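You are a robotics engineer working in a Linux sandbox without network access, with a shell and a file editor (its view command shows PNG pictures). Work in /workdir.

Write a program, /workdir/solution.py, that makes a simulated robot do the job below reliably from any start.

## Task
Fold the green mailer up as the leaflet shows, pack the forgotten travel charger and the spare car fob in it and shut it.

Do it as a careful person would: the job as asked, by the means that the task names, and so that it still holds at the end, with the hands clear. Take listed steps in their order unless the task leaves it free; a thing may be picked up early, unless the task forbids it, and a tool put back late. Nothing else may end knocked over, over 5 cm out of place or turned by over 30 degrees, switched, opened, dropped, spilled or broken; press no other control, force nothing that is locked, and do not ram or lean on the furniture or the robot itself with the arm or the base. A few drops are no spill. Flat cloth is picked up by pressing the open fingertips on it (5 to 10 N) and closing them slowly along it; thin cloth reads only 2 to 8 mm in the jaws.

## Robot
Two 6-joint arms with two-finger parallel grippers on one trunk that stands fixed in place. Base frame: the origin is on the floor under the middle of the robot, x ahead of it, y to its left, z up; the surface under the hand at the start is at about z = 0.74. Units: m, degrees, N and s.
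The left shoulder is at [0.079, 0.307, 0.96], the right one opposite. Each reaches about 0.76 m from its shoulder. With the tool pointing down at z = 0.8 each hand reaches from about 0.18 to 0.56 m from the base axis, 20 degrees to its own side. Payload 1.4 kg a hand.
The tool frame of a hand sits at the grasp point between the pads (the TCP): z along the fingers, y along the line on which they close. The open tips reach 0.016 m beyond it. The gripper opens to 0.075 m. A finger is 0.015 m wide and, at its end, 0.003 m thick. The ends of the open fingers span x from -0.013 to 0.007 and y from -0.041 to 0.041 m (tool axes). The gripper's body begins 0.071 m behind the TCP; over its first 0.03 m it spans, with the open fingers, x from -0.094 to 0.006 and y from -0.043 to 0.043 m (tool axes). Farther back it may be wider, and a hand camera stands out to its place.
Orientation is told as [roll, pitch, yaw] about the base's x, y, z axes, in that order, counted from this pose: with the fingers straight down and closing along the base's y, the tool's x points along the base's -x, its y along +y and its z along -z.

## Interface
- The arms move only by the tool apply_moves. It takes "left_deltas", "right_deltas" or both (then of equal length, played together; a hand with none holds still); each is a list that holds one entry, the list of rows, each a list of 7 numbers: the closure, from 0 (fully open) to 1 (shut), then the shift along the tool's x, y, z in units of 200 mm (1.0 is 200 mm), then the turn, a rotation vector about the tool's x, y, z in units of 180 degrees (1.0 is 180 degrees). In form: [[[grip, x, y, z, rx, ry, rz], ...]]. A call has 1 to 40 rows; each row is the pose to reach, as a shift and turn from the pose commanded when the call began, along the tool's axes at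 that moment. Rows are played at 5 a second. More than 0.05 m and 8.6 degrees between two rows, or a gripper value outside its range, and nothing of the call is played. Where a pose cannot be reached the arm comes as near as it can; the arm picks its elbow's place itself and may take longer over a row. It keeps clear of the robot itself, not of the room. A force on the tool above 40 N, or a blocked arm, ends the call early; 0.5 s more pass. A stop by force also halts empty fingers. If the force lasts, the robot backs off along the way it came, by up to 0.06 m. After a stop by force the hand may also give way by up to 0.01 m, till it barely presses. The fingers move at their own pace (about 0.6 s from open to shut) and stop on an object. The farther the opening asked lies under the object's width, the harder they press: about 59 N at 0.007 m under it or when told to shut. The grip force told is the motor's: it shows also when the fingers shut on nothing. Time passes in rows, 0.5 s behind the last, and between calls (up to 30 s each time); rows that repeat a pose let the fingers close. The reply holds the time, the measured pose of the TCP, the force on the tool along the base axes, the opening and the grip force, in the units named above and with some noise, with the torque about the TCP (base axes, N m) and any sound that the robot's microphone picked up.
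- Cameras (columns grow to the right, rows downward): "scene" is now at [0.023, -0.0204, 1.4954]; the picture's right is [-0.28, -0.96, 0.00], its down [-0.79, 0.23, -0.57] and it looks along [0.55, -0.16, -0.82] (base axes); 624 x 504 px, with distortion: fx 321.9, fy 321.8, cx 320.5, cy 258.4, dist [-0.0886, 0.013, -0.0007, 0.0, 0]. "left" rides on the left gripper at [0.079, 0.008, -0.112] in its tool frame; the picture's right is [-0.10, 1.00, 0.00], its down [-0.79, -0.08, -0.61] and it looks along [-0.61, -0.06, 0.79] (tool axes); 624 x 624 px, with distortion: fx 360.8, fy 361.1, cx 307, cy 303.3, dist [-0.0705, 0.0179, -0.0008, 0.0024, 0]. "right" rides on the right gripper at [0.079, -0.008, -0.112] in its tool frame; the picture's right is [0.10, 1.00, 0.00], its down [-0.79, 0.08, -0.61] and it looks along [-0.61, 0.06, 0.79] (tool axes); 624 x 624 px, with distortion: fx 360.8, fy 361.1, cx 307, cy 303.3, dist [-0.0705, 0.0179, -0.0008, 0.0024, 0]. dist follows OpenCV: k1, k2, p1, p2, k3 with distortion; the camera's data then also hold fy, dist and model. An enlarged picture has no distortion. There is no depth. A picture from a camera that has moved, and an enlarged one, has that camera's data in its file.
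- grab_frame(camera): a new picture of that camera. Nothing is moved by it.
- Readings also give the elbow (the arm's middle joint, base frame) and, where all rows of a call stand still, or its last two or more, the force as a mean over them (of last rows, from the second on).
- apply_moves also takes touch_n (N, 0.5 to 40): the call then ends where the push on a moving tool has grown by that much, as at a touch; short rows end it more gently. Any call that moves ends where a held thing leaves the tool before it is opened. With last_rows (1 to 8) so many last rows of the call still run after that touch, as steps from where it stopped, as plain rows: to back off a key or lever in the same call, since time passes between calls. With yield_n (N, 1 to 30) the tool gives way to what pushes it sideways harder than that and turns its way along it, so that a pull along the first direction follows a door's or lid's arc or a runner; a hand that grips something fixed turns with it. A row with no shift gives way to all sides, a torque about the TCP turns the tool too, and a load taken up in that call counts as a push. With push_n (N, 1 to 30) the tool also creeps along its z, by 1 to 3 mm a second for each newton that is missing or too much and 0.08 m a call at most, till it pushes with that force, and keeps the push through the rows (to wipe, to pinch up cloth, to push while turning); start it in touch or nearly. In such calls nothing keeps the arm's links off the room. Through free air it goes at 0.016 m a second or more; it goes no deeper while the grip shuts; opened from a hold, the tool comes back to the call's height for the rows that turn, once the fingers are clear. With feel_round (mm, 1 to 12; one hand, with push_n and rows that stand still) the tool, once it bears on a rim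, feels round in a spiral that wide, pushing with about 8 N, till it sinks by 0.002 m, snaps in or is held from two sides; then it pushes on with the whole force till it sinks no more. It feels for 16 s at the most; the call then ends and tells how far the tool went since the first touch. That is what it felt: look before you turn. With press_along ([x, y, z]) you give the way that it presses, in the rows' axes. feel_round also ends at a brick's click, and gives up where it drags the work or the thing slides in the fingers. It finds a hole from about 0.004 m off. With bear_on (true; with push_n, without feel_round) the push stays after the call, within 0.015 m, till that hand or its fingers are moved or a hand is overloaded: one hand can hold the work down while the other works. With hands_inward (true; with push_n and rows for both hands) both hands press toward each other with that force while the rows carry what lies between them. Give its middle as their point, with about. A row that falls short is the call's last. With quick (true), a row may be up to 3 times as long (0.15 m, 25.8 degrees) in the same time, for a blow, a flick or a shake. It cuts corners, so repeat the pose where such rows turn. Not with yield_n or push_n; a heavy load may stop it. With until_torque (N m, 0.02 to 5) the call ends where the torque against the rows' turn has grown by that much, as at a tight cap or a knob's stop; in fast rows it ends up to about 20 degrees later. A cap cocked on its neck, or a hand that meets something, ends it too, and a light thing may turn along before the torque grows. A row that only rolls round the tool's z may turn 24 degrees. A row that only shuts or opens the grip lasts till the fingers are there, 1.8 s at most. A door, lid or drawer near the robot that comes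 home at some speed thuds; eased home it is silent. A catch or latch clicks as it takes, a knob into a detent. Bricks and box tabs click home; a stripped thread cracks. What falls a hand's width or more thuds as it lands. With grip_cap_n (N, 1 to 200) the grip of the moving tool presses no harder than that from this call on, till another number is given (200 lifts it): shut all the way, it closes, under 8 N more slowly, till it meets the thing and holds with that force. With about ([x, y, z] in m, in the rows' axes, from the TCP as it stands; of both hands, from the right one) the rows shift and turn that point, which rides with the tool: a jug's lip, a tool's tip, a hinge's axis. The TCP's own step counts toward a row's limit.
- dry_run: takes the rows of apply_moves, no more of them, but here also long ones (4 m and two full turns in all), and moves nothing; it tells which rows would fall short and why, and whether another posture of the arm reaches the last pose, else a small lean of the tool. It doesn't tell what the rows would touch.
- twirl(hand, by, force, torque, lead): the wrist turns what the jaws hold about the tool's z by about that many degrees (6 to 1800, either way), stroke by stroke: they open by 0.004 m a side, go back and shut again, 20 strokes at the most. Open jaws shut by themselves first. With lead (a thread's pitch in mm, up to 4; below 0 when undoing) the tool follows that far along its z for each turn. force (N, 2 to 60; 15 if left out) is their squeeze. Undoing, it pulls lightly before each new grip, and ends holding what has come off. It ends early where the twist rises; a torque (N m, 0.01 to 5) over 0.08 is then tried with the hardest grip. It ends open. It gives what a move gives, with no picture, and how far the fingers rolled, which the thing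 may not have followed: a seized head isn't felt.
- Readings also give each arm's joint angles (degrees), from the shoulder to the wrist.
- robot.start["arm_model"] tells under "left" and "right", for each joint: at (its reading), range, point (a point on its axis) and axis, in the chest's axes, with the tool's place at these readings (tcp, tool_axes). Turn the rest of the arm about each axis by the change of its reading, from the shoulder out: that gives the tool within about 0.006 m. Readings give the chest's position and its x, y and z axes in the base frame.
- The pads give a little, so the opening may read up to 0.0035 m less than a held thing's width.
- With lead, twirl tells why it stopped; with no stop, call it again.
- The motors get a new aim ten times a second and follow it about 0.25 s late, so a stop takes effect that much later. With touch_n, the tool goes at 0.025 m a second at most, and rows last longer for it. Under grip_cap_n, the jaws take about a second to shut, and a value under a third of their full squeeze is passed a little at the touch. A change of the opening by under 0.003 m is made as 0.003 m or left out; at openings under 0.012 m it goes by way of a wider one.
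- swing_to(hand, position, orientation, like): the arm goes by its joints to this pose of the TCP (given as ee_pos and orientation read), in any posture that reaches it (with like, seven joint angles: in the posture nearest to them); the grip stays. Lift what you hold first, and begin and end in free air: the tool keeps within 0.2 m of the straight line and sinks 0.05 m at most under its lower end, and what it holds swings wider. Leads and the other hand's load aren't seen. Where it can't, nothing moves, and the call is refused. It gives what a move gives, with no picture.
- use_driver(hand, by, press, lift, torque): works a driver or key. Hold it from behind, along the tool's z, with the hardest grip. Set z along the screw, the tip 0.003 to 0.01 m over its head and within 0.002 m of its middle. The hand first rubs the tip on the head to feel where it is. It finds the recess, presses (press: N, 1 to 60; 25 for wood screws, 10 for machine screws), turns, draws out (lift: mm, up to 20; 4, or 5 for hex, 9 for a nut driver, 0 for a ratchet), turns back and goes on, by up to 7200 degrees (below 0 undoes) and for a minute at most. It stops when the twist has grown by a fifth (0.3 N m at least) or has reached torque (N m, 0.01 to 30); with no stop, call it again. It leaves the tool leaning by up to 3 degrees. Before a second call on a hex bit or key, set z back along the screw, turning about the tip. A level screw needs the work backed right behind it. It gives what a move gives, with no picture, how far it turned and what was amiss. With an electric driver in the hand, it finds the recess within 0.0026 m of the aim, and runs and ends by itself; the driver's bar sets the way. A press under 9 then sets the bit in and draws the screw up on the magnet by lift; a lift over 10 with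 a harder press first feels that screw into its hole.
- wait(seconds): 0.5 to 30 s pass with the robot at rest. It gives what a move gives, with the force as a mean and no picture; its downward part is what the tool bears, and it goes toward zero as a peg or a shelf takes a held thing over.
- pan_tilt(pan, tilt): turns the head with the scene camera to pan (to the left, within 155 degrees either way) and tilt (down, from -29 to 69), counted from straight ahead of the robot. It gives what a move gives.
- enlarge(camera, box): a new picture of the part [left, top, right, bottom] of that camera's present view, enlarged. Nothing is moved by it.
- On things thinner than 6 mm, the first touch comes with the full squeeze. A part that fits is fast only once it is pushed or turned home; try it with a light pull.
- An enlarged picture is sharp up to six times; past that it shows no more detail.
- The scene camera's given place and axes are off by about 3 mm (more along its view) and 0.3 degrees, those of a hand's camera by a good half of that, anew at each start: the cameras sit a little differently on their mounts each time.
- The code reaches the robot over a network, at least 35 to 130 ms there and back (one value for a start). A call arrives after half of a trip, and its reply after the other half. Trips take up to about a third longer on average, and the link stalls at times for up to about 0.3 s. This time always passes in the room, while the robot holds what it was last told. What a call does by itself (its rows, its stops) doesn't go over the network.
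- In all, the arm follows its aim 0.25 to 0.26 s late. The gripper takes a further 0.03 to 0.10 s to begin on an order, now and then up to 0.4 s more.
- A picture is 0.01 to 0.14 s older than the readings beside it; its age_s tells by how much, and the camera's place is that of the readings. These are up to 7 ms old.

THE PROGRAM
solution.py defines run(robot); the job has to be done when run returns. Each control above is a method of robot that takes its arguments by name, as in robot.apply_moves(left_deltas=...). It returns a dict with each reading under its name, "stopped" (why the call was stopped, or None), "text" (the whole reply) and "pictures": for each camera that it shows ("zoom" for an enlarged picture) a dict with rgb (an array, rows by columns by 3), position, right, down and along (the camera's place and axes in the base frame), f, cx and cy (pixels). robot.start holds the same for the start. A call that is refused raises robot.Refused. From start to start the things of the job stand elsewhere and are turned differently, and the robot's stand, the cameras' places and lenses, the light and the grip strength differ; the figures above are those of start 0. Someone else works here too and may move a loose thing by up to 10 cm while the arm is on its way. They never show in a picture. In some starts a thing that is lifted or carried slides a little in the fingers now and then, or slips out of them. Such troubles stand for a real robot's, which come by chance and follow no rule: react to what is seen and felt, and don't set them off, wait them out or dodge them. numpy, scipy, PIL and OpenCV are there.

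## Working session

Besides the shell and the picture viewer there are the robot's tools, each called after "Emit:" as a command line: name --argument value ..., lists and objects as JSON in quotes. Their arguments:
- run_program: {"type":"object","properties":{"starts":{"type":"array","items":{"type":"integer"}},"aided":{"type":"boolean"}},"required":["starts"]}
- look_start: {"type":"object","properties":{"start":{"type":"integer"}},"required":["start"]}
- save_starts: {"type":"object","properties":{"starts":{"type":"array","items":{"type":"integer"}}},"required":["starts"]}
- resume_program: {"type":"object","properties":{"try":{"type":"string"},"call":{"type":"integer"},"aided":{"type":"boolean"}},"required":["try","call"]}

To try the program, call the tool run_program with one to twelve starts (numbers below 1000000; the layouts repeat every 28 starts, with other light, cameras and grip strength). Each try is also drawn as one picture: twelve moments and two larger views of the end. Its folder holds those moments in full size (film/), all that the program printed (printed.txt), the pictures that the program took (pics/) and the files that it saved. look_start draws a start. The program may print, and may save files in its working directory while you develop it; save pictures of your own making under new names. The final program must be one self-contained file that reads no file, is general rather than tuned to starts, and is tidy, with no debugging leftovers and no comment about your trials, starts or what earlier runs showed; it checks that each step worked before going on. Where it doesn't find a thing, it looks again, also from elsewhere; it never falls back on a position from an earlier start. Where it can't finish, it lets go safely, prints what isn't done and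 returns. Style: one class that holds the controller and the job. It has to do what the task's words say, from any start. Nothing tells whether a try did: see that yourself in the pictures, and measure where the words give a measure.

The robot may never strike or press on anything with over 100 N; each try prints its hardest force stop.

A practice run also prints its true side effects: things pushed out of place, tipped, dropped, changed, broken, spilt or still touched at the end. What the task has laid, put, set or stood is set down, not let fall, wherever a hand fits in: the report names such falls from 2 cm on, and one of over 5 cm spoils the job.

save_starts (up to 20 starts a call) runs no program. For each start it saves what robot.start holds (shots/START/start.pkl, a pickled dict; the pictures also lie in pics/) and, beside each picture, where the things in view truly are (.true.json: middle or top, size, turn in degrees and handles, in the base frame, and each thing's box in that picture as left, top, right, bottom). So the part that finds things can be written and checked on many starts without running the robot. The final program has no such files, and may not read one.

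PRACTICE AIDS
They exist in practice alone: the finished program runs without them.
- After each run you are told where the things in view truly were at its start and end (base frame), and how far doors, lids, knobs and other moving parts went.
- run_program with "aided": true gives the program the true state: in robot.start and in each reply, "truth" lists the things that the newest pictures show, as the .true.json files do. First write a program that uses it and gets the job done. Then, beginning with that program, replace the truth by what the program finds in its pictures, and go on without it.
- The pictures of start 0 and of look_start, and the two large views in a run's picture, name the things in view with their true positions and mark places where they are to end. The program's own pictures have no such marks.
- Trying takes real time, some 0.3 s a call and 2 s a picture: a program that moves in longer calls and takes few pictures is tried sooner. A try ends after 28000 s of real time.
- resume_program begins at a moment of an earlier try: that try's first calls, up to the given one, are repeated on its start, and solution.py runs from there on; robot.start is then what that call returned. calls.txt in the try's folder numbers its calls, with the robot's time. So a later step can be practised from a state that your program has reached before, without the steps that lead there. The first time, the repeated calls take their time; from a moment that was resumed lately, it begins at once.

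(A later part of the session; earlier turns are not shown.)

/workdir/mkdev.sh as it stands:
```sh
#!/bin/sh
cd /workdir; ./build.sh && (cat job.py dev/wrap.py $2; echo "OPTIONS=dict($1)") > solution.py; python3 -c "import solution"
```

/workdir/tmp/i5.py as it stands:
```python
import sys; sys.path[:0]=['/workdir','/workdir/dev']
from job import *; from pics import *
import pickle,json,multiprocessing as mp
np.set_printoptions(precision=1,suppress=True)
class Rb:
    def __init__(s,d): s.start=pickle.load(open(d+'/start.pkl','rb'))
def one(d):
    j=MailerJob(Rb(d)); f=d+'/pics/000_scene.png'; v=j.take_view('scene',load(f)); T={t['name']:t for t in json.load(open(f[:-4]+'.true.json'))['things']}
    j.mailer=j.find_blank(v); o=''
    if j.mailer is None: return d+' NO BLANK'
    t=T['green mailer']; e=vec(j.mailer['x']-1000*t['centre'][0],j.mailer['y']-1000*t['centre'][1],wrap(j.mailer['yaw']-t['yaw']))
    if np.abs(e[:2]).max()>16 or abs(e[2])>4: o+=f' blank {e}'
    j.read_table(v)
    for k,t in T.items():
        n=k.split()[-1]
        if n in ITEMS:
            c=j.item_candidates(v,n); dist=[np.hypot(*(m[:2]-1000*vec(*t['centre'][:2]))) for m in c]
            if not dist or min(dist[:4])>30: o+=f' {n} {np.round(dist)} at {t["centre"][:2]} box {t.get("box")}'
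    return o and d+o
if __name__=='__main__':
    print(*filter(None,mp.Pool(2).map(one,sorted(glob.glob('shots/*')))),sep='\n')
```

```bash
cd /workdir && sed -n 44,80p dev/fake.py
```

```text
    def set_down(s,h,way,frame):
        if frame is None: s.packed.add(s.cur); s.it[s.cur]=dict(x=0,y=0,yaw=0)
        else:
            w=mirrored(way) if h=='left' else way; s.it[s.cur]=dict(x=w.at[1],y=-w.at[0],yaw=bearing(w.axes[:,0])-90); s.log.append(f'parked {vec(w.at[1],-w.at[0])}')
        MailerJob.set_down(s,h,way,frame); s.w=2
    def is_packed(s,n): return n in s.packed
    def width(s,h): return 70 if s.what.startswith('kink') else s.w
    def read_pose(s,h): return s.command[h][:2] if hasattr(s,'command') else MailerJob.read_pose(s,h)
    def where(s,h,point=(0,0,TIP),frame=None):
        keep=s.command[h]; s.command[h]=(*s.ideal[h][:2],keep[2]); r=MailerJob.where(s,h,point,frame); s.command[h]=keep; return r
    def withdraw(s):
        if s.what: raise SystemError(s.what)
    def attempt(s,step):
        s.what=step.what; s.slow=False; s.n=0
        s.end=next((dict(v) for k,v in END.items() if step.what.startswith(k)),{})
        if step.what.endswith(('ear','wing')): s.end={step.what.split('the ')[1]:93}
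        MailerJob.attempt(s,step)
        if s.audit: print(f'{s.t:.0f} {step.what}')
    def move(s,paths,speed=180,frame=None,**kw):
        if s.what.startswith('roll') and kw.get('partly') and 'squeeze' in kw: s.clicks+=2
        s.n+=1; s.ideal=getattr(s,'ideal',dict(s.command)); goals={}
        for h,p in paths.items():
            goals[h]=[]
            for w in p+p[-1:]*(max(map(len,paths.values()))-len(p)):
                q,m=s.plan(h,s.placed(h,w,frame)); s.joints_for(h,s.placed(h,w,frame))
                if m<3: print('  MARGIN',s.k,s.what,s.n,h,round(m),s.placed(h,w,frame).at,q)
                if m<s.low[0]: s.low=(round(m),s.what,s.n)
                q=s.joints_for(h,s.placed(h,w._replace(force=(0,0,0)),frame)); goals[h].append((*s.forward(h,q)[:2],w.gap))
        s.goals=goals; s.speed=speed; MailerJob.move(s,paths,speed,frame,**kw)
    def play(s,goals,speed,**kw):
        rows={h:[] for h in goals}
        for leg in zip(*s.goals.values()):
            st=[s.ideal[h] for h in goals]; tr=[turn_of(a[1].T@g[1]) for a,g in zip(st,leg)]
            n=int(np.ceil(max(1,*(np.linalg.norm(t)/min(8,speed/10) for t in tr),*(5*np.linalg.norm(g[0]-a[0])/speed for a,g in zip(st,leg))))); s.t+=n*.2
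            n*=2 if s.audit else 1
            for h,a,g,t in zip(goals,st,leg,tr):
                rows[h]+=[(a[0]+f*(g[0]-a[0]),a[1]@spin(t,f),g[2]) for f in np.arange(1,n+1)/n]; s.ideal[h]=g
```

```bash
cd /workdir && sed -i "s/def width(s,h): return 70 if s.what.startswith('kink') else s.w/def width(s,h): return 70 if s.what.startswith('kink') else 8.5 if s.what.startswith('roll') else s.w/" dev/fake.py && time OMP_NUM_THREADS=1 python3 dev/fake.py 4 9 26 2>&1 | tail -12; ./mkdev.sh ""; rm -rf tmp/src_061; cp -r src tmp/src_061
```

```text
425 bend the right wing
  4 bend the tuck flap [1/16] l:lid/fin 0@0, l:lid/tip -0@0, l:tuck/fin -1@0, l:tuck/tip 1@0, l:left wing/fin 6@0
  4 bend the tuck flap [4/8] l:tuck/fin -1@1, l:tuck/tip -1@1
445 bend the tuck flap
  4 shut the lid [3/38] r:back/fin -1@37, r:back/tip 0@37, r:lid/fin -1@37, r:lid/tip 6@37
  4 shut the lid [5/22] l:tuck/fin -1@3, r:back/fin -1@0, r:back/tip 0@0, r:lid/fin -1@0, r:lid/tip 6@0, l:tuck/tip -1@3
  4 shut the lid [11/24] r:back/fin -1@23, r:back/tip 0@23, r:lid/fin -1@23, r:lid/tip 6@23
  4 shut the lid [19/24] r:back/fin -1@23, r:back/tip 0@23, r:lid/fin -1@23, r:lid/tip 6@23
  4 shut the lid [35/8] l:lid/tip -1@0
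532 shut the lid
The mailer is folded, packed and shut.
4 t535 edge 240.0 710.0 (8, 'raise the back wall', 6) ['take cl cam0 lean30 at(517,191,-83)', 'parked [568. 276.]', 'take fr cam0 lean30 at(415,-405,-149)', 'parked [ 412. -480.]', 'take cl cam180 lean30 at(568,276,-184)', 'take fr cam0 lean30 at(412,-480,-207)']
real	0m44.296s
user	0m43.273s
sys	0m0.140s
```

Emit:
run_program --starts '[197,198,200,203,206,207,210,216,321,326,333,324]' --aided true

```text
start 197: the program ran to its end; ended at 705 s after 641 calls; force stops 0; side effects: none; picture: runs/064_start197/film.png
truly, at the start (base frame, m): green mailer middle [0.464, -0.056, 0.741], turned -115.0 degrees; forgotten travel charger middle [0.629, 0.214, 0.75], turned 74.0 degrees; green mailer inside top [0.468, -0.058, 0.743], turned -115.0 degrees; spare car fob middle [0.567, -0.364, 0.748], turned -41.0 degrees; green mailer right front ear middle [0.332, -0.125, 0.741], turned to -0.0 degrees (shut 90.0, open 0.0); green mailer right outer wall middle [0.408, -0.174, 0.741], turned to -0.0 degrees (shut 90.0, open 0.0); green mailer right wall top middle [0.393, -0.207, 0.741], turned to 0.0 degrees (shut 90.0, open 0.0); green mailer right inner wall middle [0.377, -0.24, 0.741], turned to 0.0 degrees (shut 90.0, open 0.0); green mailer right back ear middle [0.494, -0.202, 0.741], turned to 0.0 degrees (shut 90.0, open 0.0); green mailer front wall middle [0.382, -0.017, 0.741], turned to 0.0 degrees (shut 90.0, open 0.0); green mailer back wall middle [0.547, -0.096, 0.741], turned to -0.0 degrees (shut 90.0, open 0.0); green mailer right lid wing middle [0.58, -0.233, 0.741], turned to 0.0 degrees (shut 90.0, open 0.0); green mailer left front ear middle [0.434, 0.089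, 0.741], turned to -0.0 degrees (shut 90.0, open 0.0); green mailer lid middle [0.627, -0.134, 0.741], turned to -0.0 degrees (shut 90.0, open 0.0); green mailer left outer wall middle [0.52, 0.061, 0.741], turned to -0.0 degrees (shut 90.0, open 0.0); green mailer left back ear middle [0.596, 0.012, 0.741], turned to 0.0 degrees (shut 90.0, open 0.0)
truly, at the end (base frame, m): green mailer middle [0.386, -0.007, 0.741], turned -90.0 degrees; forgotten travel charger middle [0.619, 0.258, 0.75], turned 164.0 degrees; green mailer inside top [0.39, -0.007, 0.743], turned -90.0 degrees; spare car fob middle [0.598, -0.363, 0.748], turned -5.0 degrees; green mailer right inner wall middle [0.386, -0.21, 0.743], turned to 0.1 degrees (shut 90.0, open 0.0); green mailer right wall top middle [0.386, -0.173, 0.742], turned to 0.2 degrees (shut 90.0, open 0.0); green mailer right lid wing middle [0.447, -0.117, 0.865], turned to 0.9 degrees (shut 90.0, open 0.0); green mailer left lid wing middle [0.448, 0.103, 0.864], turned to 0.3 degrees (shut 90.0, open 0.0); green mailer right outer wall middle [0.386, -0.137, 0.742], turned to 0.6 degrees (shut 90.0, open 0.0); green mailer right front ear middle [0.353, -0.101, 0.774], turned to 86.3 degrees (shut 90.0, open 0.0); green mailer left wall top middle [0.386, 0.087, 0.809], turned to 87.8 degrees (shut 90.0, open 0.0); green mailer left front ear middle [0.353, 0.087, 0.774], turned to 89.5 degrees (shut 90.0, open 0.0); green mailer left outer wall middle [0.386, 0.09, 0.775], turned to 89.6 degrees (shut 90.0, open 0.0)
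truly, parts that move: green mailer right front ear turns from 90 (shut) to 0 (open) degrees: -0 at the start, -6.6 to 148.8 on the way, 86.3 at the end; green mailer right outer wall turns from 90 (shut) to 0 (open) degrees: -0 at the start, -0.7 to 4 on the way, 0.6 at the end; green mailer right wall top turns from 90 (shut) to 0 (open) degrees: 0 at the start, -0.1 to 0.2 on the way, 0.2 at the end; green mailer right inner wall turns from 90 (shut) to 0 (open) degrees: 0 at the start, 0 to 0.1 on the way, 0.1 at the end; green mailer right back ear turns from 90 (shut) to 0 (open) degrees: 0 at the start, -7.7 to 159.5 on the way, 92.4 at the end; green mailer front wall turns from 90 (shut) to 0 (open) degrees: 0 at the start, 0 to 138.2 on the way, 88.5 at the end; green mailer back wall turns from 90 (shut) to 0 (open) degrees: -0 at the start, -0 to 138.8 on the way, 88.2 at the end; green mailer right lid wing turns from 90 (shut) to 0 (open) degrees: 0 at the start, 0 to 1.2 on the way, 0.9 at the end
roll in the left side: the tabs do not click home
roll in the left side: the jaws have not shut on a double wall
roll in the left side: the jaws have not shut on a double wall
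roll in the left side: the tabs do not click home
roll in the left side: the jaws have not shut on a double wall
Not done: roll in the left side and all after it (it did not work in several tries).

start 198: the program ran to its end; ended at 698 s after 601 calls; force stops 0; side effects: none; picture: runs/064_start198/film.png
truly, at the start (base frame, m): green mailer middle [0.442, -0.286, 0.741], turned 2.0 degrees; forgotten travel charger middle [0.364, 0.239, 0.75], turned -120.0 degrees; green mailer inside top [0.442, -0.282, 0.743], turned 2.0 degrees; spare car fob middle [0.404, -0.559, 0.748], turned 173.0 degrees; green mailer left front ear middle [0.327, -0.381, 0.741], turned to -0.0 degrees (shut 90.0, open 0.0); green mailer left inner wall middle [0.239, -0.295, 0.741], turned to 0.0 degrees (shut 90.0, open 0.0); green mailer left wall top middle [0.275, -0.293, 0.741], turned to 0.0 degrees (shut 90.0, open 0.0); green mailer left outer wall middle [0.312, -0.292, 0.741], turned to -0.0 degrees (shut 90.0, open 0.0); green mailer front wall middle [0.446, -0.377, 0.741], turned to 0.0 degrees (shut 90.0, open 0.0); green mailer tuck flap middle [0.431, -0.02, 0.741], turned to -0.0 degrees (shut 90.0, open 0.0)
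truly, at the end (base frame, m): green mailer middle [0.38, -0.006, 0.741], turned -95.0 degrees; forgotten travel charger middle [0.386, 0.026, 0.753], turned 175.0 degrees; green mailer right wall top middle [0.372, -0.098, 0.809], turned to 85.3 degrees (shut 90.0, open 0.0); green mailer left wall top middle [0.387, 0.087, 0.809], turned to 83.4 degrees (shut 90.0, open 0.0); green mailer left front ear middle [0.355, 0.09, 0.774], turned to 89.5 degrees (shut 90.0, open 0.0); green mailer right outer wall middle [0.372, -0.102, 0.775], turned to 89.6 degrees (shut 90.0, open 0.0); green mailer right front ear middle [0.34, -0.096, 0.774], turned to 89.5 degrees (shut 90.0, open 0.0); green mailer left outer wall middle [0.387, 0.091, 0.775], turned to 89.6 degrees (shut 90.0, open 0.0); green mailer right inner wall middle [0.373, -0.095, 0.776], turned to 94.1 degrees (shut 90.0, open 0.0); green mailer right lid wing middle [0.374, -0.089, 0.781], turned to 93.4 degrees (shut 90.0, open 0.0); green mailer left inner wall middle [0.387, 0.084, 0.776], turned to 96.0 degrees (shut 90.0, open 0.0)
truly, parts that move: green mailer left front ear turns from 90 (shut) to 0 (open) degrees: -0 at the start, -9.2 to 148.2 on the way, 89.5 at the end; green mailer left inner wall turns from 90 (shut) to 0 (open) degrees: 0 at the start, 0 to 110.9 on the way, 96 at the end; green mailer left wall top turns from 90 (shut) to 0 (open) degrees: 0 at the start, 0 to 98.7 on the way, 83.4 at the end; green mailer left outer wall turns from 90 (shut) to 0 (open) degrees: -0 at the start, -0 to 90.4 on the way, 89.6 at the end; green mailer front wall turns from 90 (shut) to 0 (open) degrees: 0 at the start, 0 to 139.5 on the way, 89.3 at the end; green mailer tuck flap turns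 from 90 (shut) to 0 (open) degrees: -0 at the start, -0 to 121 on the way, 88.3 at the end; green mailer left back ear turns from 90 (shut) to 0 (open) degrees: 0 at the start, -6.8 to 162.5 on the way, 89.5 at the end; green mailer right front ear turns from 90 (shut) to 0 (open) degrees: -0 at the start, -9.2 to 151 on the way, 89.5 at the end
pack the charger: the charger is no longer where it was seen
The mailer is folded, packed and shut.

start 200: the program ran to its end; ended at 652 s after 580 calls; force stops 0; side effects: none; picture: runs/064_start200/film.png
truly, at the start (base frame, m): green mailer middle [0.38, -0.023, 0.741], turned -94.0 degrees; forgotten travel charger middle [0.517, 0.191, 0.75], turned -83.0 degrees; green mailer inside top [0.384, -0.023, 0.743], turned -94.0 degrees; spare car fob middle [0.415, -0.405, 0.748], turned -149.0 degrees; green mailer right inner wall middle [0.367, -0.226, 0.741], turned to 0.0 degrees (shut 90.0, open 0.0); green mailer right wall top middle [0.37, -0.19, 0.741], turned to 0.0 degrees (shut 90.0, open 0.0); green mailer right outer wall middle [0.372, -0.153, 0.741], turned to -0.0 degrees (shut 90.0, open 0.0); green mailer right back ear middle [0.462, -0.147, 0.741], turned to 0.0 degrees (shut 90.0, open 0.0); green mailer right front ear middle [0.283, -0.136, 0.741], turned to -0.0 degrees (shut 90.0, open 0.0); green mailer right lid wing middle [0.553, -0.144, 0.741], turned to 0.0 degrees (shut 90.0, open 0.0); green mailer back wall middle [0.471, -0.029, 0.741], turned to -0.0 degrees (shut 90.0, open 0.0); green mailer front wall middle [0.29, -0.017, 0.741], turned to 0.0 degrees (shut 90.0, open 0.0); green mailer lid middle [0.56, -0.035, 0.741], turned to -0.0 degrees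 (shut 90.0, open 0.0); green mailer left inner wall middle [0.393, 0.18, 0.741], turned to 0.0 degrees (shut 90.0, open 0.0); green mailer left wall top middle [0.391, 0.143, 0.741], turned to 0.0 degrees (shut 90.0, open 0.0); green mailer left front ear middle [0.298, 0.101, 0.741], turned to -0.0 degrees (shut 90.0, open 0.0)
truly, at the end (base frame, m): green mailer middle [0.4, 0.0, 0.741], turned -93.0 degrees; forgotten travel charger middle [0.404, 0.033, 0.753], turned -2.0 degrees; green mailer right wall top middle [0.396, -0.093, 0.809], turned to 86.5 degrees (shut 90.0, open 0.0); green mailer left wall top middle [0.405, 0.093, 0.809], turned to 80.5 degrees (shut 90.0, open 0.0); green mailer right front ear middle [0.363, -0.092, 0.774], turned to 89.5 degrees (shut 90.0, open 0.0); green mailer right outer wall middle [0.395, -0.097, 0.775], turned to 89.6 degrees (shut 90.0, open 0.0); green mailer left front ear middle [0.373, 0.094, 0.774], turned to 89.5 degrees (shut 90.0, open 0.0); green mailer right inner wall middle [0.396, -0.09, 0.776], turned to 92.9 degrees (shut 90.0, open 0.0)
truly, parts that move: green mailer right inner wall turns from 90 (shut) to 0 (open) degrees: 0 at the start, 0 to 106.9 on the way, 92.9 at the end; green mailer right wall top turns from 90 (shut) to 0 (open) degrees: 0 at the start, -0.1 to 98.2 on the way, 86.5 at the end; green mailer right outer wall turns from 90 (shut) to 0 (open) degrees: -0 at the start, -0 to 90.4 on the way, 89.6 at the end; green mailer right back ear turns from 90 (shut) to 0 (open) degrees: 0 at the start, -8.7 to 162.6 on the way, 89.5 at the end; green mailer right front ear turns from 90 (shut) to 0 (open) degrees: -0 at the start, -8.9 to 147 on the way, 89.5 at the end;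 green mailer right lid wing turns from 90 (shut) to 0 (open) degrees: 0 at the start, 0 to 163.9 on the way, 95.3 at the end; green mailer back wall turns from 90 (shut) to 0 (open) degrees: -0 at the start, -0 to 139.2 on the way, 91.1 at the end; green mailer front wall turns from 90 (shut) to 0 (open) degrees: 0 at the start, 0 to 139.3 on the way, 89.3 at the end
The mailer is folded, packed and shut.

start 203: the program ran to its end; ended at 655 s after 546 calls; force stops 0; side effects: none; picture: runs/064_start203/film.png
truly, at the start (base frame, m): green mailer middle [0.368, -0.037, 0.741], turned -80.0 degrees; forgotten travel charger middle [0.396, 0.297, 0.75], turned 69.0 degrees; green mailer inside top [0.372, -0.036, 0.743], turned -80.0 degrees; spare car fob middle [0.586, -0.313, 0.748], turned 134.0 degrees; green mailer left front ear middle [0.258, 0.064, 0.741], turned to -0.0 degrees (shut 90.0, open 0.0); green mailer left outer wall middle [0.345, 0.091, 0.741], turned to -0.0 degrees (shut 90.0, open 0.0); green mailer left wall top middle [0.338, 0.127, 0.741], turned to 0.0 degrees (shut 90.0, open 0.0); green mailer left inner wall middle [0.331, 0.163, 0.741], turned to 0.0 degrees (shut 90.0, open 0.0); green mailer front wall middle [0.279, -0.053, 0.741], turned to 0.0 degrees (shut 90.0, open 0.0); green mailer left back ear middle [0.435, 0.096, 0.741], turned to 0.0 degrees (shut 90.0, open 0.0); green mailer back wall middle [0.458, -0.02, 0.741], turned to -0.0 degrees (shut 90.0, open 0.0); green mailer right front ear middle [0.301, -0.17, 0.741], turned to -0.0 degrees (shut 90.0, open 0.0); green mailer left lid wing middle [0.526, 0.104, 0.741], turned to 0.0 degrees (shut 90.0, open 0.0); green mailer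 right outer wall middle [0.392, -0.165, 0.741], turned to -0.0 degrees (shut 90.0, open 0.0); green mailer right inner wall middle [0.405, -0.236, 0.741], turned to 0.0 degrees (shut 90.0, open 0.0); green mailer lid middle [0.546, -0.004, 0.741], turned to -0.0 degrees (shut 90.0, open 0.0)
truly, at the end (base frame, m): green mailer middle [0.403, 0.004, 0.741], turned -93.0 degrees; forgotten travel charger middle [0.406, 0.036, 0.753], turned -2.0 degrees; green mailer right wall top middle [0.398, -0.09, 0.809], turned to 87.8 degrees (shut 90.0, open 0.0); green mailer left wall top middle [0.407, 0.097, 0.809], turned to 87.2 degrees (shut 90.0, open 0.0); green mailer left front ear middle [0.375, 0.098, 0.774], turned to 89.5 degrees (shut 90.0, open 0.0); green mailer right front ear middle [0.366, -0.088, 0.774], turned to 89.5 degrees (shut 90.0, open 0.0); green mailer right outer wall middle [0.398, -0.093, 0.775], turned to 89.6 degrees (shut 90.0, open 0.0); green mailer left outer wall middle [0.407, 0.1, 0.775], turned to 89.6 degrees (shut 90.0, open 0.0); green mailer right inner wall middle [0.399, -0.086, 0.776], turned to 91.6 degrees (shut 90.0, open 0.0); green mailer left inner wall middle [0.407, 0.093, 0.776], turned to 92.1 degrees (shut 90.0, open 0.0)
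truly, parts that move: green mailer left front ear turns from 90 (shut) to 0 (open) degrees: -0 at the start, -11.6 to 149.7 on the way, 89.5 at the end; green mailer left outer wall turns from 90 (shut) to 0 (open) degrees: -0 at the start, -0 to 90.4 on the way, 89.6 at the end; green mailer left wall top turns from 90 (shut) to 0 (open) degrees: 0 at the start, -0.1 to 98.7 on the way, 87.2 at the end; green mailer left inner wall turns from 90 (shut) to 0 (open) degrees: 0 at the start, 0 to 108.5 on the way, 92.1 at the end; green mailer front wall turns from 90 (shut) to 0 (open) degrees: 0 at the start, 0 to 140.6 on the way, 89.2 at the end; green mailer left back ear turns from 90 (shut) to 0 (open) degrees: 0 at the start, -7 to 160.3 on the way, 89.5 at the end; green mailer back wall turns from 90 (shut) to 0 (open) degrees: -0 at the start, -0 to 138.4 on the way, 91.1 at the end; green mailer right front ear turns from 90 (shut) to 0 (open) degrees: -0 at the start, -11.6 to 151.5 on the way, 89.5 at the end
The mailer is folded, packed and shut.

start 206: the program ran to its end; ended at 710 s after 605 calls; force stops 0; side effects: none; picture: runs/064_start206/film.png
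truly, at the start (base frame, m): green mailer middle [0.489, 0.017, 0.741], turned 27.0 degrees; forgotten travel charger middle [0.493, 0.335, 0.75], turned 0.0 degrees; green mailer inside top [0.487, 0.021, 0.743], turned 27.0 degrees; spare car fob middle [0.575, -0.195, 0.748], turned -44.0 degrees; green mailer tuck flap middle [0.366, 0.253, 0.741], turned to -0.0 degrees (shut 90.0, open 0.0); green mailer right lid wing middle [0.503, 0.228, 0.741], turned to 0.0 degrees (shut 90.0, open 0.0); green mailer lid middle [0.406, 0.177, 0.741], turned to -0.0 degrees (shut 90.0, open 0.0); green mailer left front ear middle [0.425, -0.117, 0.741], turned to -0.0 degrees (shut 90.0, open 0.0); green mailer left inner wall middle [0.309, -0.077, 0.741], turned to -0.0 degrees (shut 90.0, open 0.0)
truly, at the end (base frame, m): green mailer middle [0.408, 0.004, 0.741], turned -95.0 degrees; forgotten travel charger middle [0.412, 0.04, 0.753], turned -6.0 degrees; green mailer right wall top middle [0.4, -0.089, 0.809], turned to 78.6 degrees (shut 90.0, open 0.0); green mailer left wall top middle [0.415, 0.096, 0.809], turned to 83.3 degrees (shut 90.0, open 0.0); green mailer left front ear middle [0.383, 0.099, 0.774], turned to 89.5 degrees (shut 90.0, open 0.0); green mailer right front ear middle [0.368, -0.087, 0.774], turned to 89.5 degrees (shut 90.0, open 0.0); green mailer right outer wall middle [0.4, -0.093, 0.775], turned to 89.7 degrees (shut 90.0, open 0.0); green mailer left outer wall middle [0.416, 0.1, 0.775], turned to 89.6 degrees (shut 90.0, open 0.0)
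truly, parts that move: green mailer tuck flap turns from 90 (shut) to 0 (open) degrees: -0 at the start, -0 to 118.4 on the way, 88.4 at the end; green mailer right lid wing turns from 90 (shut) to 0 (open) degrees: 0 at the start, 0 to 164 on the way, 91.8 at the end; green mailer lid turns from 90 (shut) to 0 (open) degrees: -0 at the start, -2.3 to 91.3 on the way, 91.2 at the end; green mailer left front ear turns from 90 (shut) to 0 (open) degrees: -0 at the start, -6.7 to 142.7 on the way, 89.5 at the end; green mailer left inner wall turns from 90 (shut) to 0 (open) degrees: -0 at the start, -0 to 105.5 on the way, 96.1 at the end; green mailer left lid wing turns from 90 (shut) to 0 (open) degrees: 0 at the start, 0 to 159.7 on the way, 92.8 at the end; green mailer left wall top turns from 90 (shut) to 0 (open) degrees: -0 at the start, -0 to 98 on the way, 83.3 at the end; green mailer left outer wall turns from 90 (shut) to 0 (open) degrees: -0 at the start, -0.8 to 90.4 on the way, 89.6 at the end
The mailer is folded, packed and shut.

start 207: the program ran to its end; ended at 710 s after 597 calls; force stops 0; side effects: none; picture: runs/064_start207/film.png
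truly, at the start (base frame, m): green mailer middle [0.439, -0.16, 0.741], turned -8.0 degrees; forgotten travel charger middle [0.406, 0.252, 0.75], turned 158.0 degrees; green mailer inside top [0.439, -0.156, 0.743], turned -8.0 degrees; spare car fob middle [0.465, -0.537, 0.748], turned -128.0 degrees; green mailer tuck flap middle [0.476, 0.103, 0.741], turned to -0.0 degrees (shut 90.0, open 0.0); green mailer left front ear middle [0.309, -0.233, 0.741], turned to -0.0 degrees (shut 90.0, open 0.0); green mailer left lid wing middle [0.355, 0.034, 0.741], turned to 0.0 degrees (shut 90.0, open 0.0); green mailer front wall middle [0.426, -0.25, 0.741], turned to 0.0 degrees (shut 90.0, open 0.0)
truly, at the end (base frame, m): green mailer middle [0.379, -0.003, 0.741], turned -96.0 degrees; forgotten travel charger middle [0.405, 0.026, 0.753], turned 172.0 degrees; green mailer right wall top middle [0.37, -0.095, 0.809], turned to 79.3 degrees (shut 90.0, open 0.0); green mailer right outer wall middle [0.369, -0.099, 0.775], turned to 89.7 degrees (shut 90.0, open 0.0); green mailer right front ear middle [0.338, -0.092, 0.774], turned to 89.5 degrees (shut 90.0, open 0.0); green mailer right inner wall middle [0.37, -0.091, 0.777], turned to 100.0 degrees (shut 90.0, open 0.0); green mailer left wall top middle [0.389, 0.09, 0.809], turned to 89.8 degrees (shut 90.0, open 0.0); green mailer right lid wing middle [0.372, -0.085, 0.781], turned to 94.3 degrees (shut 90.0, open 0.0); green mailer left front ear middle [0.357, 0.093, 0.774], turned to 89.5 degrees (shut 90.0, open 0.0); green mailer left outer wall middle [0.389, 0.093, 0.775], turned to 89.6 degrees (shut 90.0, open 0.0)
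truly, parts that move: green mailer tuck flap turns from 90 (shut) to 0 (open) degrees: -0 at the start, -0 to 120.4 on the way, 88.4 at the end; green mailer left front ear turns from 90 (shut) to 0 (open) degrees: -0 at the start, -7.6 to 148.5 on the way, 89.5 at the end; green mailer left lid wing turns from 90 (shut) to 0 (open) degrees: 0 at the start, 0 to 164.6 on the way, 94.9 at the end; green mailer front wall turns from 90 (shut) to 0 (open) degrees: 0 at the start, 0 to 138.7 on the way, 89.2 at the end; green mailer right front ear turns from 90 (shut) to 0 (open) degrees: -0 at the start, -7.6 to 147.8 on the way, 89.5 at the end; green mailer left outer wall turns from 90 (shut) to 0 (open) degrees: -0 at the start, -0 to 90.4 on the way, 89.6 at the end; green mailer left wall top turns from 90 (shut) to 0 (open) degrees: -0 at the start, -0 to 98.2 on the way, 89.8 at the end; green mailer left inner wall turns from 90 (shut) to 0 (open) degrees: -0 at the start, -0 to 108.9 on the way, 89.6 at the end
The mailer is folded, packed and shut.

start 210: the program ran to its end; ended at 702 s after 622 calls; force stops 0; side effects: none; picture: runs/064_start210/film.png
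truly, at the start (base frame, m): green mailer middle [0.467, -0.071, 0.741], turned -103.0 degrees; forgotten travel charger middle [0.533, 0.368, 0.75], turned 134.0 degrees; green mailer inside top [0.471, -0.072, 0.743], turned -103.0 degrees; spare car fob middle [0.59, -0.334, 0.748], turned -120.0 degrees; green mailer right inner wall middle [0.421, -0.268, 0.741], turned to 0.0 degrees (shut 90.0, open 0.0); green mailer right wall top middle [0.429, -0.233, 0.741], turned to 0.0 degrees (shut 90.0, open 0.0); green mailer right outer wall middle [0.437, -0.197, 0.741], turned to -0.0 degrees (shut 90.0, open 0.0); green mailer right front ear middle [0.353, -0.165, 0.741], turned to -0.0 degrees (shut 90.0, open 0.0)
truly, at the end (base frame, m): green mailer middle [0.411, -0.002, 0.741], turned -93.0 degrees; forgotten travel charger middle [0.414, 0.027, 0.753], turned 178.0 degrees; green mailer right wall top middle [0.406, -0.095, 0.809], turned to 89.1 degrees (shut 90.0, open 0.0); green mailer right front ear middle [0.373, -0.094, 0.774], turned to 89.5 degrees (shut 90.0, open 0.0); green mailer right outer wall middle [0.406, -0.099, 0.775], turned to 89.6 degrees (shut 90.0, open 0.0); green mailer left wall top middle [0.415, 0.091, 0.809], turned to 89.5 degrees (shut 90.0, open 0.0); green mailer left front ear middle [0.383, 0.092, 0.774], turned to 89.5 degrees (shut 90.0, open 0.0); green mailer right inner wall middle [0.406, -0.092, 0.776], turned to 90.3 degrees (shut 90.0, open 0.0)
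truly, parts that move: green mailer right inner wall turns from 90 (shut) to 0 (open) degrees: 0 at the start, 0 to 109 on the way, 90.3 at the end; green mailer right wall top turns from 90 (shut) to 0 (open) degrees: 0 at the start, 0 to 98.8 on the way, 89.1 at the end; green mailer right outer wall turns from 90 (shut) to 0 (open) degrees: -0 at the start, -0.8 to 90.4 on the way, 89.6 at the end; green mailer right front ear turns from 90 (shut) to 0 (open) degrees: -0 at the start, -7.7 to 145.4 on the way, 89.5 at the end; green mailer right back ear turns from 90 (shut) to 0 (open) degrees: 0 at the start, -5.3 to 160.1 on the way, 89.5 at the end; green mailer left front ear turns from 90 (shut) to 0 (open) degrees: -0 at the start, -7.7 to 146 on the way, 89.5 at the end; green mailer left outer wall turns from 90 (shut) to 0 (open) degrees: -0 at the start, -0 to 91.4 on the way, 89.6 at the end; green mailer front wall turns from 90 (shut) to 0 (open) degrees: 0 at the start, 0 to 138.7 on the way, 89.3 at the end
clear the charger out of the way: the charger is no longer where it was seen
The mailer is folded, packed and shut.

start 216: the program ran to its end; ended at 679 s after 565 calls; force stops 0; side effects: none; picture: runs/064_start216/film.png
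truly, at the start (base frame, m): green mailer middle [0.491, -0.108, 0.741], turned -115.0 degrees; forgotten travel charger middle [0.435, 0.179, 0.75], turned -70.0 degrees; green mailer inside top [0.494, -0.11, 0.743], turned -115.0 degrees; spare car fob middle [0.652, -0.384, 0.748], turned -28.0 degrees; green mailer right inner wall middle [0.406, -0.293, 0.741], turned to 0.0 degrees (shut 90.0, open 0.0); green mailer right wall top middle [0.421, -0.26, 0.741], turned to 0.0 degrees (shut 90.0, open 0.0)
truly, at the end (base frame, m): green mailer middle [0.391, -0.002, 0.741], turned -94.0 degrees; forgotten travel charger middle [0.397, 0.032, 0.753], turned -4.0 degrees; green mailer right wall top middle [0.385, -0.094, 0.809], turned to 82.7 degrees (shut 90.0, open 0.0); green mailer left wall top middle [0.397, 0.091, 0.809], turned to 79.1 degrees (shut 90.0, open 0.0); green mailer right outer wall middle [0.385, -0.098, 0.775], turned to 89.6 degrees (shut 90.0, open 0.0); green mailer right front ear middle [0.353, -0.092, 0.774], turned to 89.5 degrees (shut 90.0, open 0.0); green mailer left front ear middle [0.365, 0.094, 0.774], turned to 89.5 degrees (shut 90.0, open 0.0); green mailer right inner wall middle [0.385, -0.091, 0.776], turned to 96.7 degrees (shut 90.0, open 0.0); green mailer left outer wall middle [0.397, 0.095, 0.775], turned to 89.7 degrees (shut 90.0, open 0.0)
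truly, parts that move: green mailer right inner wall turns from 90 (shut) to 0 (open) degrees: 0 at the start, 0 to 108.6 on the way, 96.7 at the end; green mailer right wall top turns from 90 (shut) to 0 (open) degrees: 0 at the start, 0 to 98.1 on the way, 82.7 at the end; green mailer right outer wall turns from 90 (shut) to 0 (open) degrees: -0 at the start, -0.8 to 90.4 on the way, 89.6 at the end; green mailer right front ear turns from 90 (shut) to 0 (open) degrees: -0 at the start, -5.4 to 149.8 on the way, 89.5 at the end; green mailer right back ear turns from 90 (shut) to 0 (open) degrees: 0 at the start, -9.9 to 162.5 on the way, 89.5 at the end; green mailer right lid wing turns from 90 (shut) to 0 (open) degrees: 0 at the start, -0.2 to 164.4 on the way, 93.8 at the end; green mailer left front ear turns from 90 (shut) to 0 (open) degrees: -0 at the start, -5.4 to 145.8 on the way, 89.5 at the end; green mailer front wall turns from 90 (shut) to 0 (open) degrees: 0 at the start, 0 to 137.6 on the way, 89.2 at the end
The mailer is folded, packed and shut.

start 321: the program ran to its end; ended at 645 s after 594 calls; force stops 0; side effects: none; picture: runs/064_start321/film.png
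truly, at the start (base frame, m): green mailer middle [0.448, 0.016, 0.741], turned -12.0 degrees; forgotten travel charger middle [0.268, 0.414, 0.75], turned -12.0 degrees; green mailer inside top [0.449, 0.02, 0.743], turned -12.0 degrees; spare car fob middle [0.528, -0.344, 0.748], turned -66.0 degrees; green mailer left lid wing middle [0.377, 0.215, 0.741], turned to 0.0 degrees (shut 90.0, open 0.0); green mailer left back ear middle [0.35, 0.128, 0.741], turned to 0.0 degrees (shut 90.0, open 0.0); green mailer lid middle [0.484, 0.193, 0.741], turned to -0.0 degrees (shut 90.0, open 0.0); green mailer front wall middle [0.43, -0.073, 0.741], turned to 0.0 degrees (shut 90.0, open 0.0); green mailer left front ear middle [0.314, -0.048, 0.741], turned to -0.0 degrees (shut 90.0, open 0.0); green mailer back wall middle [0.466, 0.106, 0.741], turned to -0.0 degrees (shut 90.0, open 0.0); green mailer tuck flap middle [0.502, 0.277, 0.741], turned to -0.0 degrees (shut 90.0, open 0.0); green mailer left outer wall middle [0.321, 0.043, 0.741], turned to -0.0 degrees (shut 90.0, open 0.0); green mailer left wall top middle [0.284, 0.05, 0.741], turned to 0.0 degrees (shut 90.0, open 0.0); green mailer left inner wall middle [0.249, 0.057, 0.741], turned to 0.0 degrees (shut 90.0, open 0.0); green mailer right front ear middle [0.546, -0.096, 0.741], turned to -0.0 degrees (shut 90.0, open 0.0); green mailer right lid wing middle [0.592, 0.171, 0.741], turned to 0.0 degrees (shut 90.0, open 0.0)
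truly, at the end (base frame, m): green mailer middle [0.392, -0.005, 0.741], turned -96.0 degrees; forgotten travel charger middle [0.395, 0.028, 0.753], turned -7.0 degrees; green mailer right wall top middle [0.382, -0.097, 0.809], turned to 89.8 degrees (shut 90.0, open 0.0); green mailer left wall top middle [0.401, 0.088, 0.809], turned to 85.2 degrees (shut 90.0, open 0.0); green mailer right outer wall middle [0.382, -0.101, 0.775], turned to 89.6 degrees (shut 90.0, open 0.0); green mailer right front ear middle [0.35, -0.094, 0.774], turned to 89.5 degrees (shut 90.0, open 0.0); green mailer left front ear middle [0.369, 0.091, 0.774], turned to 89.5 degrees (shut 90.0, open 0.0); green mailer right inner wall middle [0.382, -0.093, 0.776], turned to 89.6 degrees (shut 90.0, open 0.0); green mailer left outer wall middle [0.401, 0.091, 0.775], turned to 89.6 degrees (shut 90.0, open 0.0)
truly, parts that move: green mailer left lid wing turns from 90 (shut) to 0 (open) degrees: 0 at the start, -0.2 to 160.5 on the way, 93.5 at the end; green mailer left back ear turns from 90 (shut) to 0 (open) degrees: 0 at the start, -7.4 to 161.2 on the way, 89.5 at the end; green mailer lid turns from 90 (shut) to 0 (open) degrees: -0 at the start, -1.7 to 91.3 on the way, 91.3 at the end; green mailer front wall turns from 90 (shut) to 0 (open) degrees: 0 at the start, 0 to 139.5 on the way, 89.3 at the end; green mailer left front ear turns from 90 (shut) to 0 (open) degrees: -0 at the start, -9.2 to 151.2 on the way, 89.5 at the end; green mailer back wall turns from 90 (shut) to 0 (open) degrees: -0 at the start, -0 to 138.6 on the way, 91.1 at the end; green mailer tuck flap turns from 90 (shut) to 0 (open) degrees: -0 at the start, -0 to 122.3 on the way, 88.4 at the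 end; green mailer left outer wall turns from 90 (shut) to 0 (open) degrees: -0 at the start, -0 to 90.4 on the way, 89.6 at the end
The mailer is folded, packed and shut.

start 326: the program ran to its end; ended at 696 s after 596 calls; force stops 0; side effects: none; picture: runs/064_start326/film.png
truly, at the start (base frame, m): green mailer middle [0.409, 0.051, 0.741], turned -76.0 degrees; forgotten travel charger middle [0.367, 0.365, 0.75], turned -59.0 degrees; green mailer inside top [0.413, 0.052, 0.743], turned -76.0 degrees; spare car fob middle [0.568, -0.32, 0.748], turned 73.0 degrees; green mailer left outer wall middle [0.378, 0.177, 0.741], turned to -0.0 degrees (shut 90.0, open 0.0); green mailer left wall top middle [0.369, 0.213, 0.741], turned to 0.0 degrees (shut 90.0, open 0.0); green mailer left front ear middle [0.294, 0.145, 0.741], turned to -0.0 degrees (shut 90.0, open 0.0); green mailer left inner wall middle [0.36, 0.248, 0.741], turned to 0.0 degrees (shut 90.0, open 0.0); green mailer left back ear middle [0.468, 0.188, 0.741], turned to 0.0 degrees (shut 90.0, open 0.0); green mailer front wall middle [0.321, 0.03, 0.741], turned to 0.0 degrees (shut 90.0, open 0.0); green mailer back wall middle [0.497, 0.073, 0.741], turned to -0.0 degrees (shut 90.0, open 0.0); green mailer left lid wing middle [0.558, 0.201, 0.741], turned to 0.0 degrees (shut 90.0, open 0.0); green mailer lid middle [0.584, 0.094, 0.741], turned to -0.0 degrees (shut 90.0, open 0.0); green mailer right front ear middle [0.35, -0.085, 0.741], turned to -0.0 degrees (shut 90.0, open 0.0); green mailer right outer wall middle [0.44, -0.075, 0.741], turned to -0.0 degrees (shut 90.0, open 0.0); green mailer right back ear middle [0.524, -0.043, 0.741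], turned to 0.0 degrees (shut 90.0, open 0.0)
truly, at the end (base frame, m): green mailer middle [0.398, 0.008, 0.741], turned -90.0 degrees; forgotten travel charger middle [0.371, 0.485, 0.75], turned 31.0 degrees; green mailer inside top [0.402, 0.008, 0.743], turned -90.0 degrees; spare car fob middle [0.568, -0.32, 0.748], turned 73.0 degrees; green mailer left inner wall middle [0.399, 0.211, 0.743], turned to 0.3 degrees (shut 90.0, open 0.0); green mailer left wall top middle [0.398, 0.175, 0.742], turned to 0.4 degrees (shut 90.0, open 0.0); green mailer left lid wing middle [0.457, 0.118, 0.865], turned to 0.2 degrees (shut 90.0, open 0.0); green mailer right lid wing middle [0.456, -0.102, 0.865], turned to 0.8 degrees (shut 90.0, open 0.0); green mailer left outer wall middle [0.398, 0.138, 0.742], turned to 0.6 degrees (shut 90.0, open 0.0); green mailer right wall top middle [0.397, -0.085, 0.809], turned to 87.3 degrees (shut 90.0, open 0.0); green mailer left front ear middle [0.365, 0.104, 0.774], turned to 83.7 degrees (shut 90.0, open 0.0); green mailer right front ear middle [0.364, -0.085, 0.774], turned to 89.5 degrees (shut 90.0, open 0.0); green mailer right outer wall middle [0.397, -0.088, 0.775], turned to 89.6 degrees (shut 90.0, open 0.0)
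truly, parts that move: green mailer left outer wall turns from 90 (shut) to 0 (open) degrees: -0 at the start, -0 to 4.1 on the way, 0.6 at the end; green mailer left wall top turns from 90 (shut) to 0 (open) degrees: 0 at the start, -0.1 to 0.4 on the way, 0.4 at the end; green mailer left front ear turns from 90 (shut) to 0 (open) degrees: -0 at the start, -8.6 to 144.4 on the way, 83.7 at the end; green mailer left inner wall turns from 90 (shut) to 0 (open) degrees: 0 at the start, -0.1 to 0.4 on the way, 0.3 at the end; green mailer left back ear turns from 90 (shut) to 0 (open) degrees: 0 at the start, -6.1 to 157.9 on the way, 91.5 at the end; green mailer front wall turns from 90 (shut) to 0 (open) degrees: 0 at the start, 0 to 139.2 on the way, 88.7 at the end; green mailer back wall turns from 90 (shut) to 0 (open) degrees: -0 at the start, -0 to 138 on the way, 89.3 at the end; green mailer left lid wing turns from 90 (shut) to 0 (open) degrees: 0 at the start, 0 to 0.2 on the way, 0.2 at the end
roll in the right side: the tabs do not click home
roll in the right side: the tabs do not click home
roll in the right side: the jaws have not shut on a double wall
roll in the right side: the tabs do not click home
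roll in the right side: the jaws have not shut on a double wall
Not done: roll in the right side and all after it (it did not work in several tries).

start 333: the program ran to its end; ended at 679 s after 564 calls; force stops 0; side effects: none; picture: runs/064_start333/film.png
truly, at the start (base frame, m): green mailer middle [0.382, -0.028, 0.741], turned -100.0 degrees; forgotten travel charger middle [0.438, 0.339, 0.75], turned -173.0 degrees; green mailer inside top [0.386, -0.029, 0.743], turned -100.0 degrees; spare car fob middle [0.584, -0.323, 0.748], turned -15.0 degrees; green mailer left front ear middle [0.315, 0.105, 0.741], turned to -0.0 degrees (shut 90.0, open 0.0); green mailer front wall middle [0.293, -0.012, 0.741], turned to 0.0 degrees (shut 90.0, open 0.0); green mailer left outer wall middle [0.405, 0.1, 0.741], turned to -0.0 degrees (shut 90.0, open 0.0); green mailer left wall top middle [0.412, 0.136, 0.741], turned to 0.0 degrees (shut 90.0, open 0.0); green mailer left inner wall middle [0.418, 0.172, 0.741], turned to 0.0 degrees (shut 90.0, open 0.0); green mailer right front ear middle [0.273, -0.128, 0.741], turned to -0.0 degrees (shut 90.0, open 0.0); green mailer left back ear middle [0.491, 0.073, 0.741], turned to 0.0 degrees (shut 90.0, open 0.0); green mailer right inner wall middle [0.346, -0.228, 0.741], turned to 0.0 degrees (shut 90.0, open 0.0); green mailer back wall middle [0.472, -0.044, 0.741], turned to -0.0 degrees (shut 90.0, open 0.0); green mailer right outer wall middle [0.359, -0.156, 0.741], turned to -0.0 degrees (shut 90.0, open 0.0); green mailer right wall top middle [0.352, -0.192, 0.741], turned to 0.0 degrees (shut 90.0, open 0.0); green mailer right back ear middle [0.449, -0.16, 0.741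], turned to 0.0 degrees (shut 90.0, open 0.0)
truly, at the end (base frame, m): green mailer middle [0.391, 0.003, 0.741], turned -94.0 degrees; forgotten travel charger middle [0.394, 0.038, 0.753], turned 176.0 degrees; green mailer right wall top middle [0.384, -0.09, 0.809], turned to 88.1 degrees (shut 90.0, open 0.0); green mailer left wall top middle [0.398, 0.096, 0.809], turned to 89.5 degrees (shut 90.0, open 0.0); green mailer left front ear middle [0.366, 0.099, 0.774], turned to 89.5 degrees (shut 90.0, open 0.0); green mailer right outer wall middle [0.383, -0.093, 0.775], turned to 89.6 degrees (shut 90.0, open 0.0); green mailer right front ear middle [0.352, -0.087, 0.774], turned to 89.5 degrees (shut 90.0, open 0.0); green mailer left outer wall middle [0.398, 0.1, 0.775], turned to 89.6 degrees (shut 90.0, open 0.0); green mailer right inner wall middle [0.384, -0.086, 0.776], turned to 91.3 degrees (shut 90.0, open 0.0)
truly, parts that move: green mailer left front ear turns from 90 (shut) to 0 (open) degrees: -0 at the start, -7.8 to 144.6 on the way, 89.5 at the end; green mailer front wall turns from 90 (shut) to 0 (open) degrees: 0 at the start, 0 to 138.8 on the way, 89.2 at the end; green mailer left outer wall turns from 90 (shut) to 0 (open) degrees: -0 at the start, -0 to 91 on the way, 89.6 at the end; green mailer left wall top turns from 90 (shut) to 0 (open) degrees: 0 at the start, 0 to 90.6 on the way, 89.5 at the end; green mailer left inner wall turns from 90 (shut) to 0 (open) degrees: 0 at the start, 0 to 107.7 on the way, 89.9 at the end; green mailer right front ear turns from 90 (shut) to 0 (open) degrees: -0 at the start, -7.8 to 147.3 on the way, 89.5 at the end; green mailer left back ear turns from 90 (shut) to 0 (open)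 degrees: 0 at the start, -9.5 to 160.9 on the way, 89.5 at the end; green mailer right inner wall turns from 90 (shut) to 0 (open) degrees: 0 at the start, 0 to 103.3 on the way, 91.3 at the end
The mailer is folded, packed and shut.

start 324: the program ran to its end; ended at 685 s after 579 calls; force stops 0; side effects: none; picture: runs/064_start324/film.png
truly, at the start (base frame, m): green mailer middle [0.386, -0.129, 0.741], turned -84.0 degrees; forgotten travel charger middle [0.536, 0.246, 0.75], turned 26.0 degrees; green mailer inside top [0.39, -0.128, 0.743], turned -84.0 degrees; spare car fob middle [0.486, -0.43, 0.748], turned -79.0 degrees; green mailer right front ear middle [0.309, -0.256, 0.741], turned to -0.0 degrees (shut 90.0, open 0.0); green mailer right outer wall middle [0.4, -0.258, 0.741], turned to -0.0 degrees (shut 90.0, open 0.0); green mailer right wall top middle [0.404, -0.295, 0.741], turned to 0.0 degrees (shut 90.0, open 0.0); green mailer right inner wall middle [0.407, -0.331, 0.741], turned to 0.0 degrees (shut 90.0, open 0.0); green mailer front wall middle [0.296, -0.138, 0.741], turned to 0.0 degrees (shut 90.0, open 0.0); green mailer right back ear middle [0.488, -0.237, 0.741], turned to 0.0 degrees (shut 90.0, open 0.0); green mailer back wall middle [0.477, -0.119, 0.741], turned to -0.0 degrees (shut 90.0, open 0.0); green mailer left front ear middle [0.284, -0.02, 0.741], turned to -0.0 degrees (shut 90.0, open 0.0); green mailer right lid wing middle [0.577, -0.219, 0.741], turned to 0.0 degrees (shut 90.0, open 0.0); green mailer left outer wall middle [0.372, 0.001, 0.741], turned to -0.0 degrees (shut 90.0, open 0.0); green mailer lid middle [0.565, -0.11, 0.741], turned to -0.0 degrees (shut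 90.0, open 0.0); green mailer left inner wall middle [0.365, 0.073, 0.741], turned to 0.0 degrees (shut 90.0, open 0.0)
truly, at the end (base frame, m): green mailer middle [0.406, 0.002, 0.741], turned -93.0 degrees; forgotten travel charger middle [0.408, 0.032, 0.753], turned -3.0 degrees; green mailer left wall top middle [0.41, 0.095, 0.809], turned to 90.1 degrees (shut 90.0, open 0.0); green mailer left front ear middle [0.378, 0.097, 0.774], turned to 89.5 degrees (shut 90.0, open 0.0); green mailer right wall top middle [0.402, -0.091, 0.809], turned to 80.7 degrees (shut 90.0, open 0.0); green mailer left outer wall middle [0.411, 0.099, 0.775], turned to 89.6 degrees (shut 90.0, open 0.0); green mailer right front ear middle [0.37, -0.089, 0.774], turned to 89.5 degrees (shut 90.0, open 0.0)
truly, parts that move: green mailer right front ear turns from 90 (shut) to 0 (open) degrees: -0 at the start, -10.1 to 144.8 on the way, 89.5 at the end; green mailer right outer wall turns from 90 (shut) to 0 (open) degrees: -0 at the start, -0 to 91.3 on the way, 89.7 at the end; green mailer right wall top turns from 90 (shut) to 0 (open) degrees: 0 at the start, 0 to 82.1 on the way, 80.7 at the end; green mailer right inner wall turns from 90 (shut) to 0 (open) degrees: 0 at the start, 0 to 109.5 on the way, 98.6 at the end; green mailer front wall turns from 90 (shut) to 0 (open) degrees: 0 at the start, 0 to 139.9 on the way, 89.3 at the end; green mailer right back ear turns from 90 (shut) to 0 (open) degrees: 0 at the start, -7.6 to 169.4 on the way, 89.5 at the end; green mailer back wall turns from 90 (shut) to 0 (open) degrees: -0 at the start, -0.1 to 138.7 on the way, 91.1 at the end; green mailer left front ear turns from 90 (shut) to 0 (open) degrees: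 -0 at the start, -10.1 to 153.1 on the way, 89.5 at the end
The mailer is folded, packed and shut.
```

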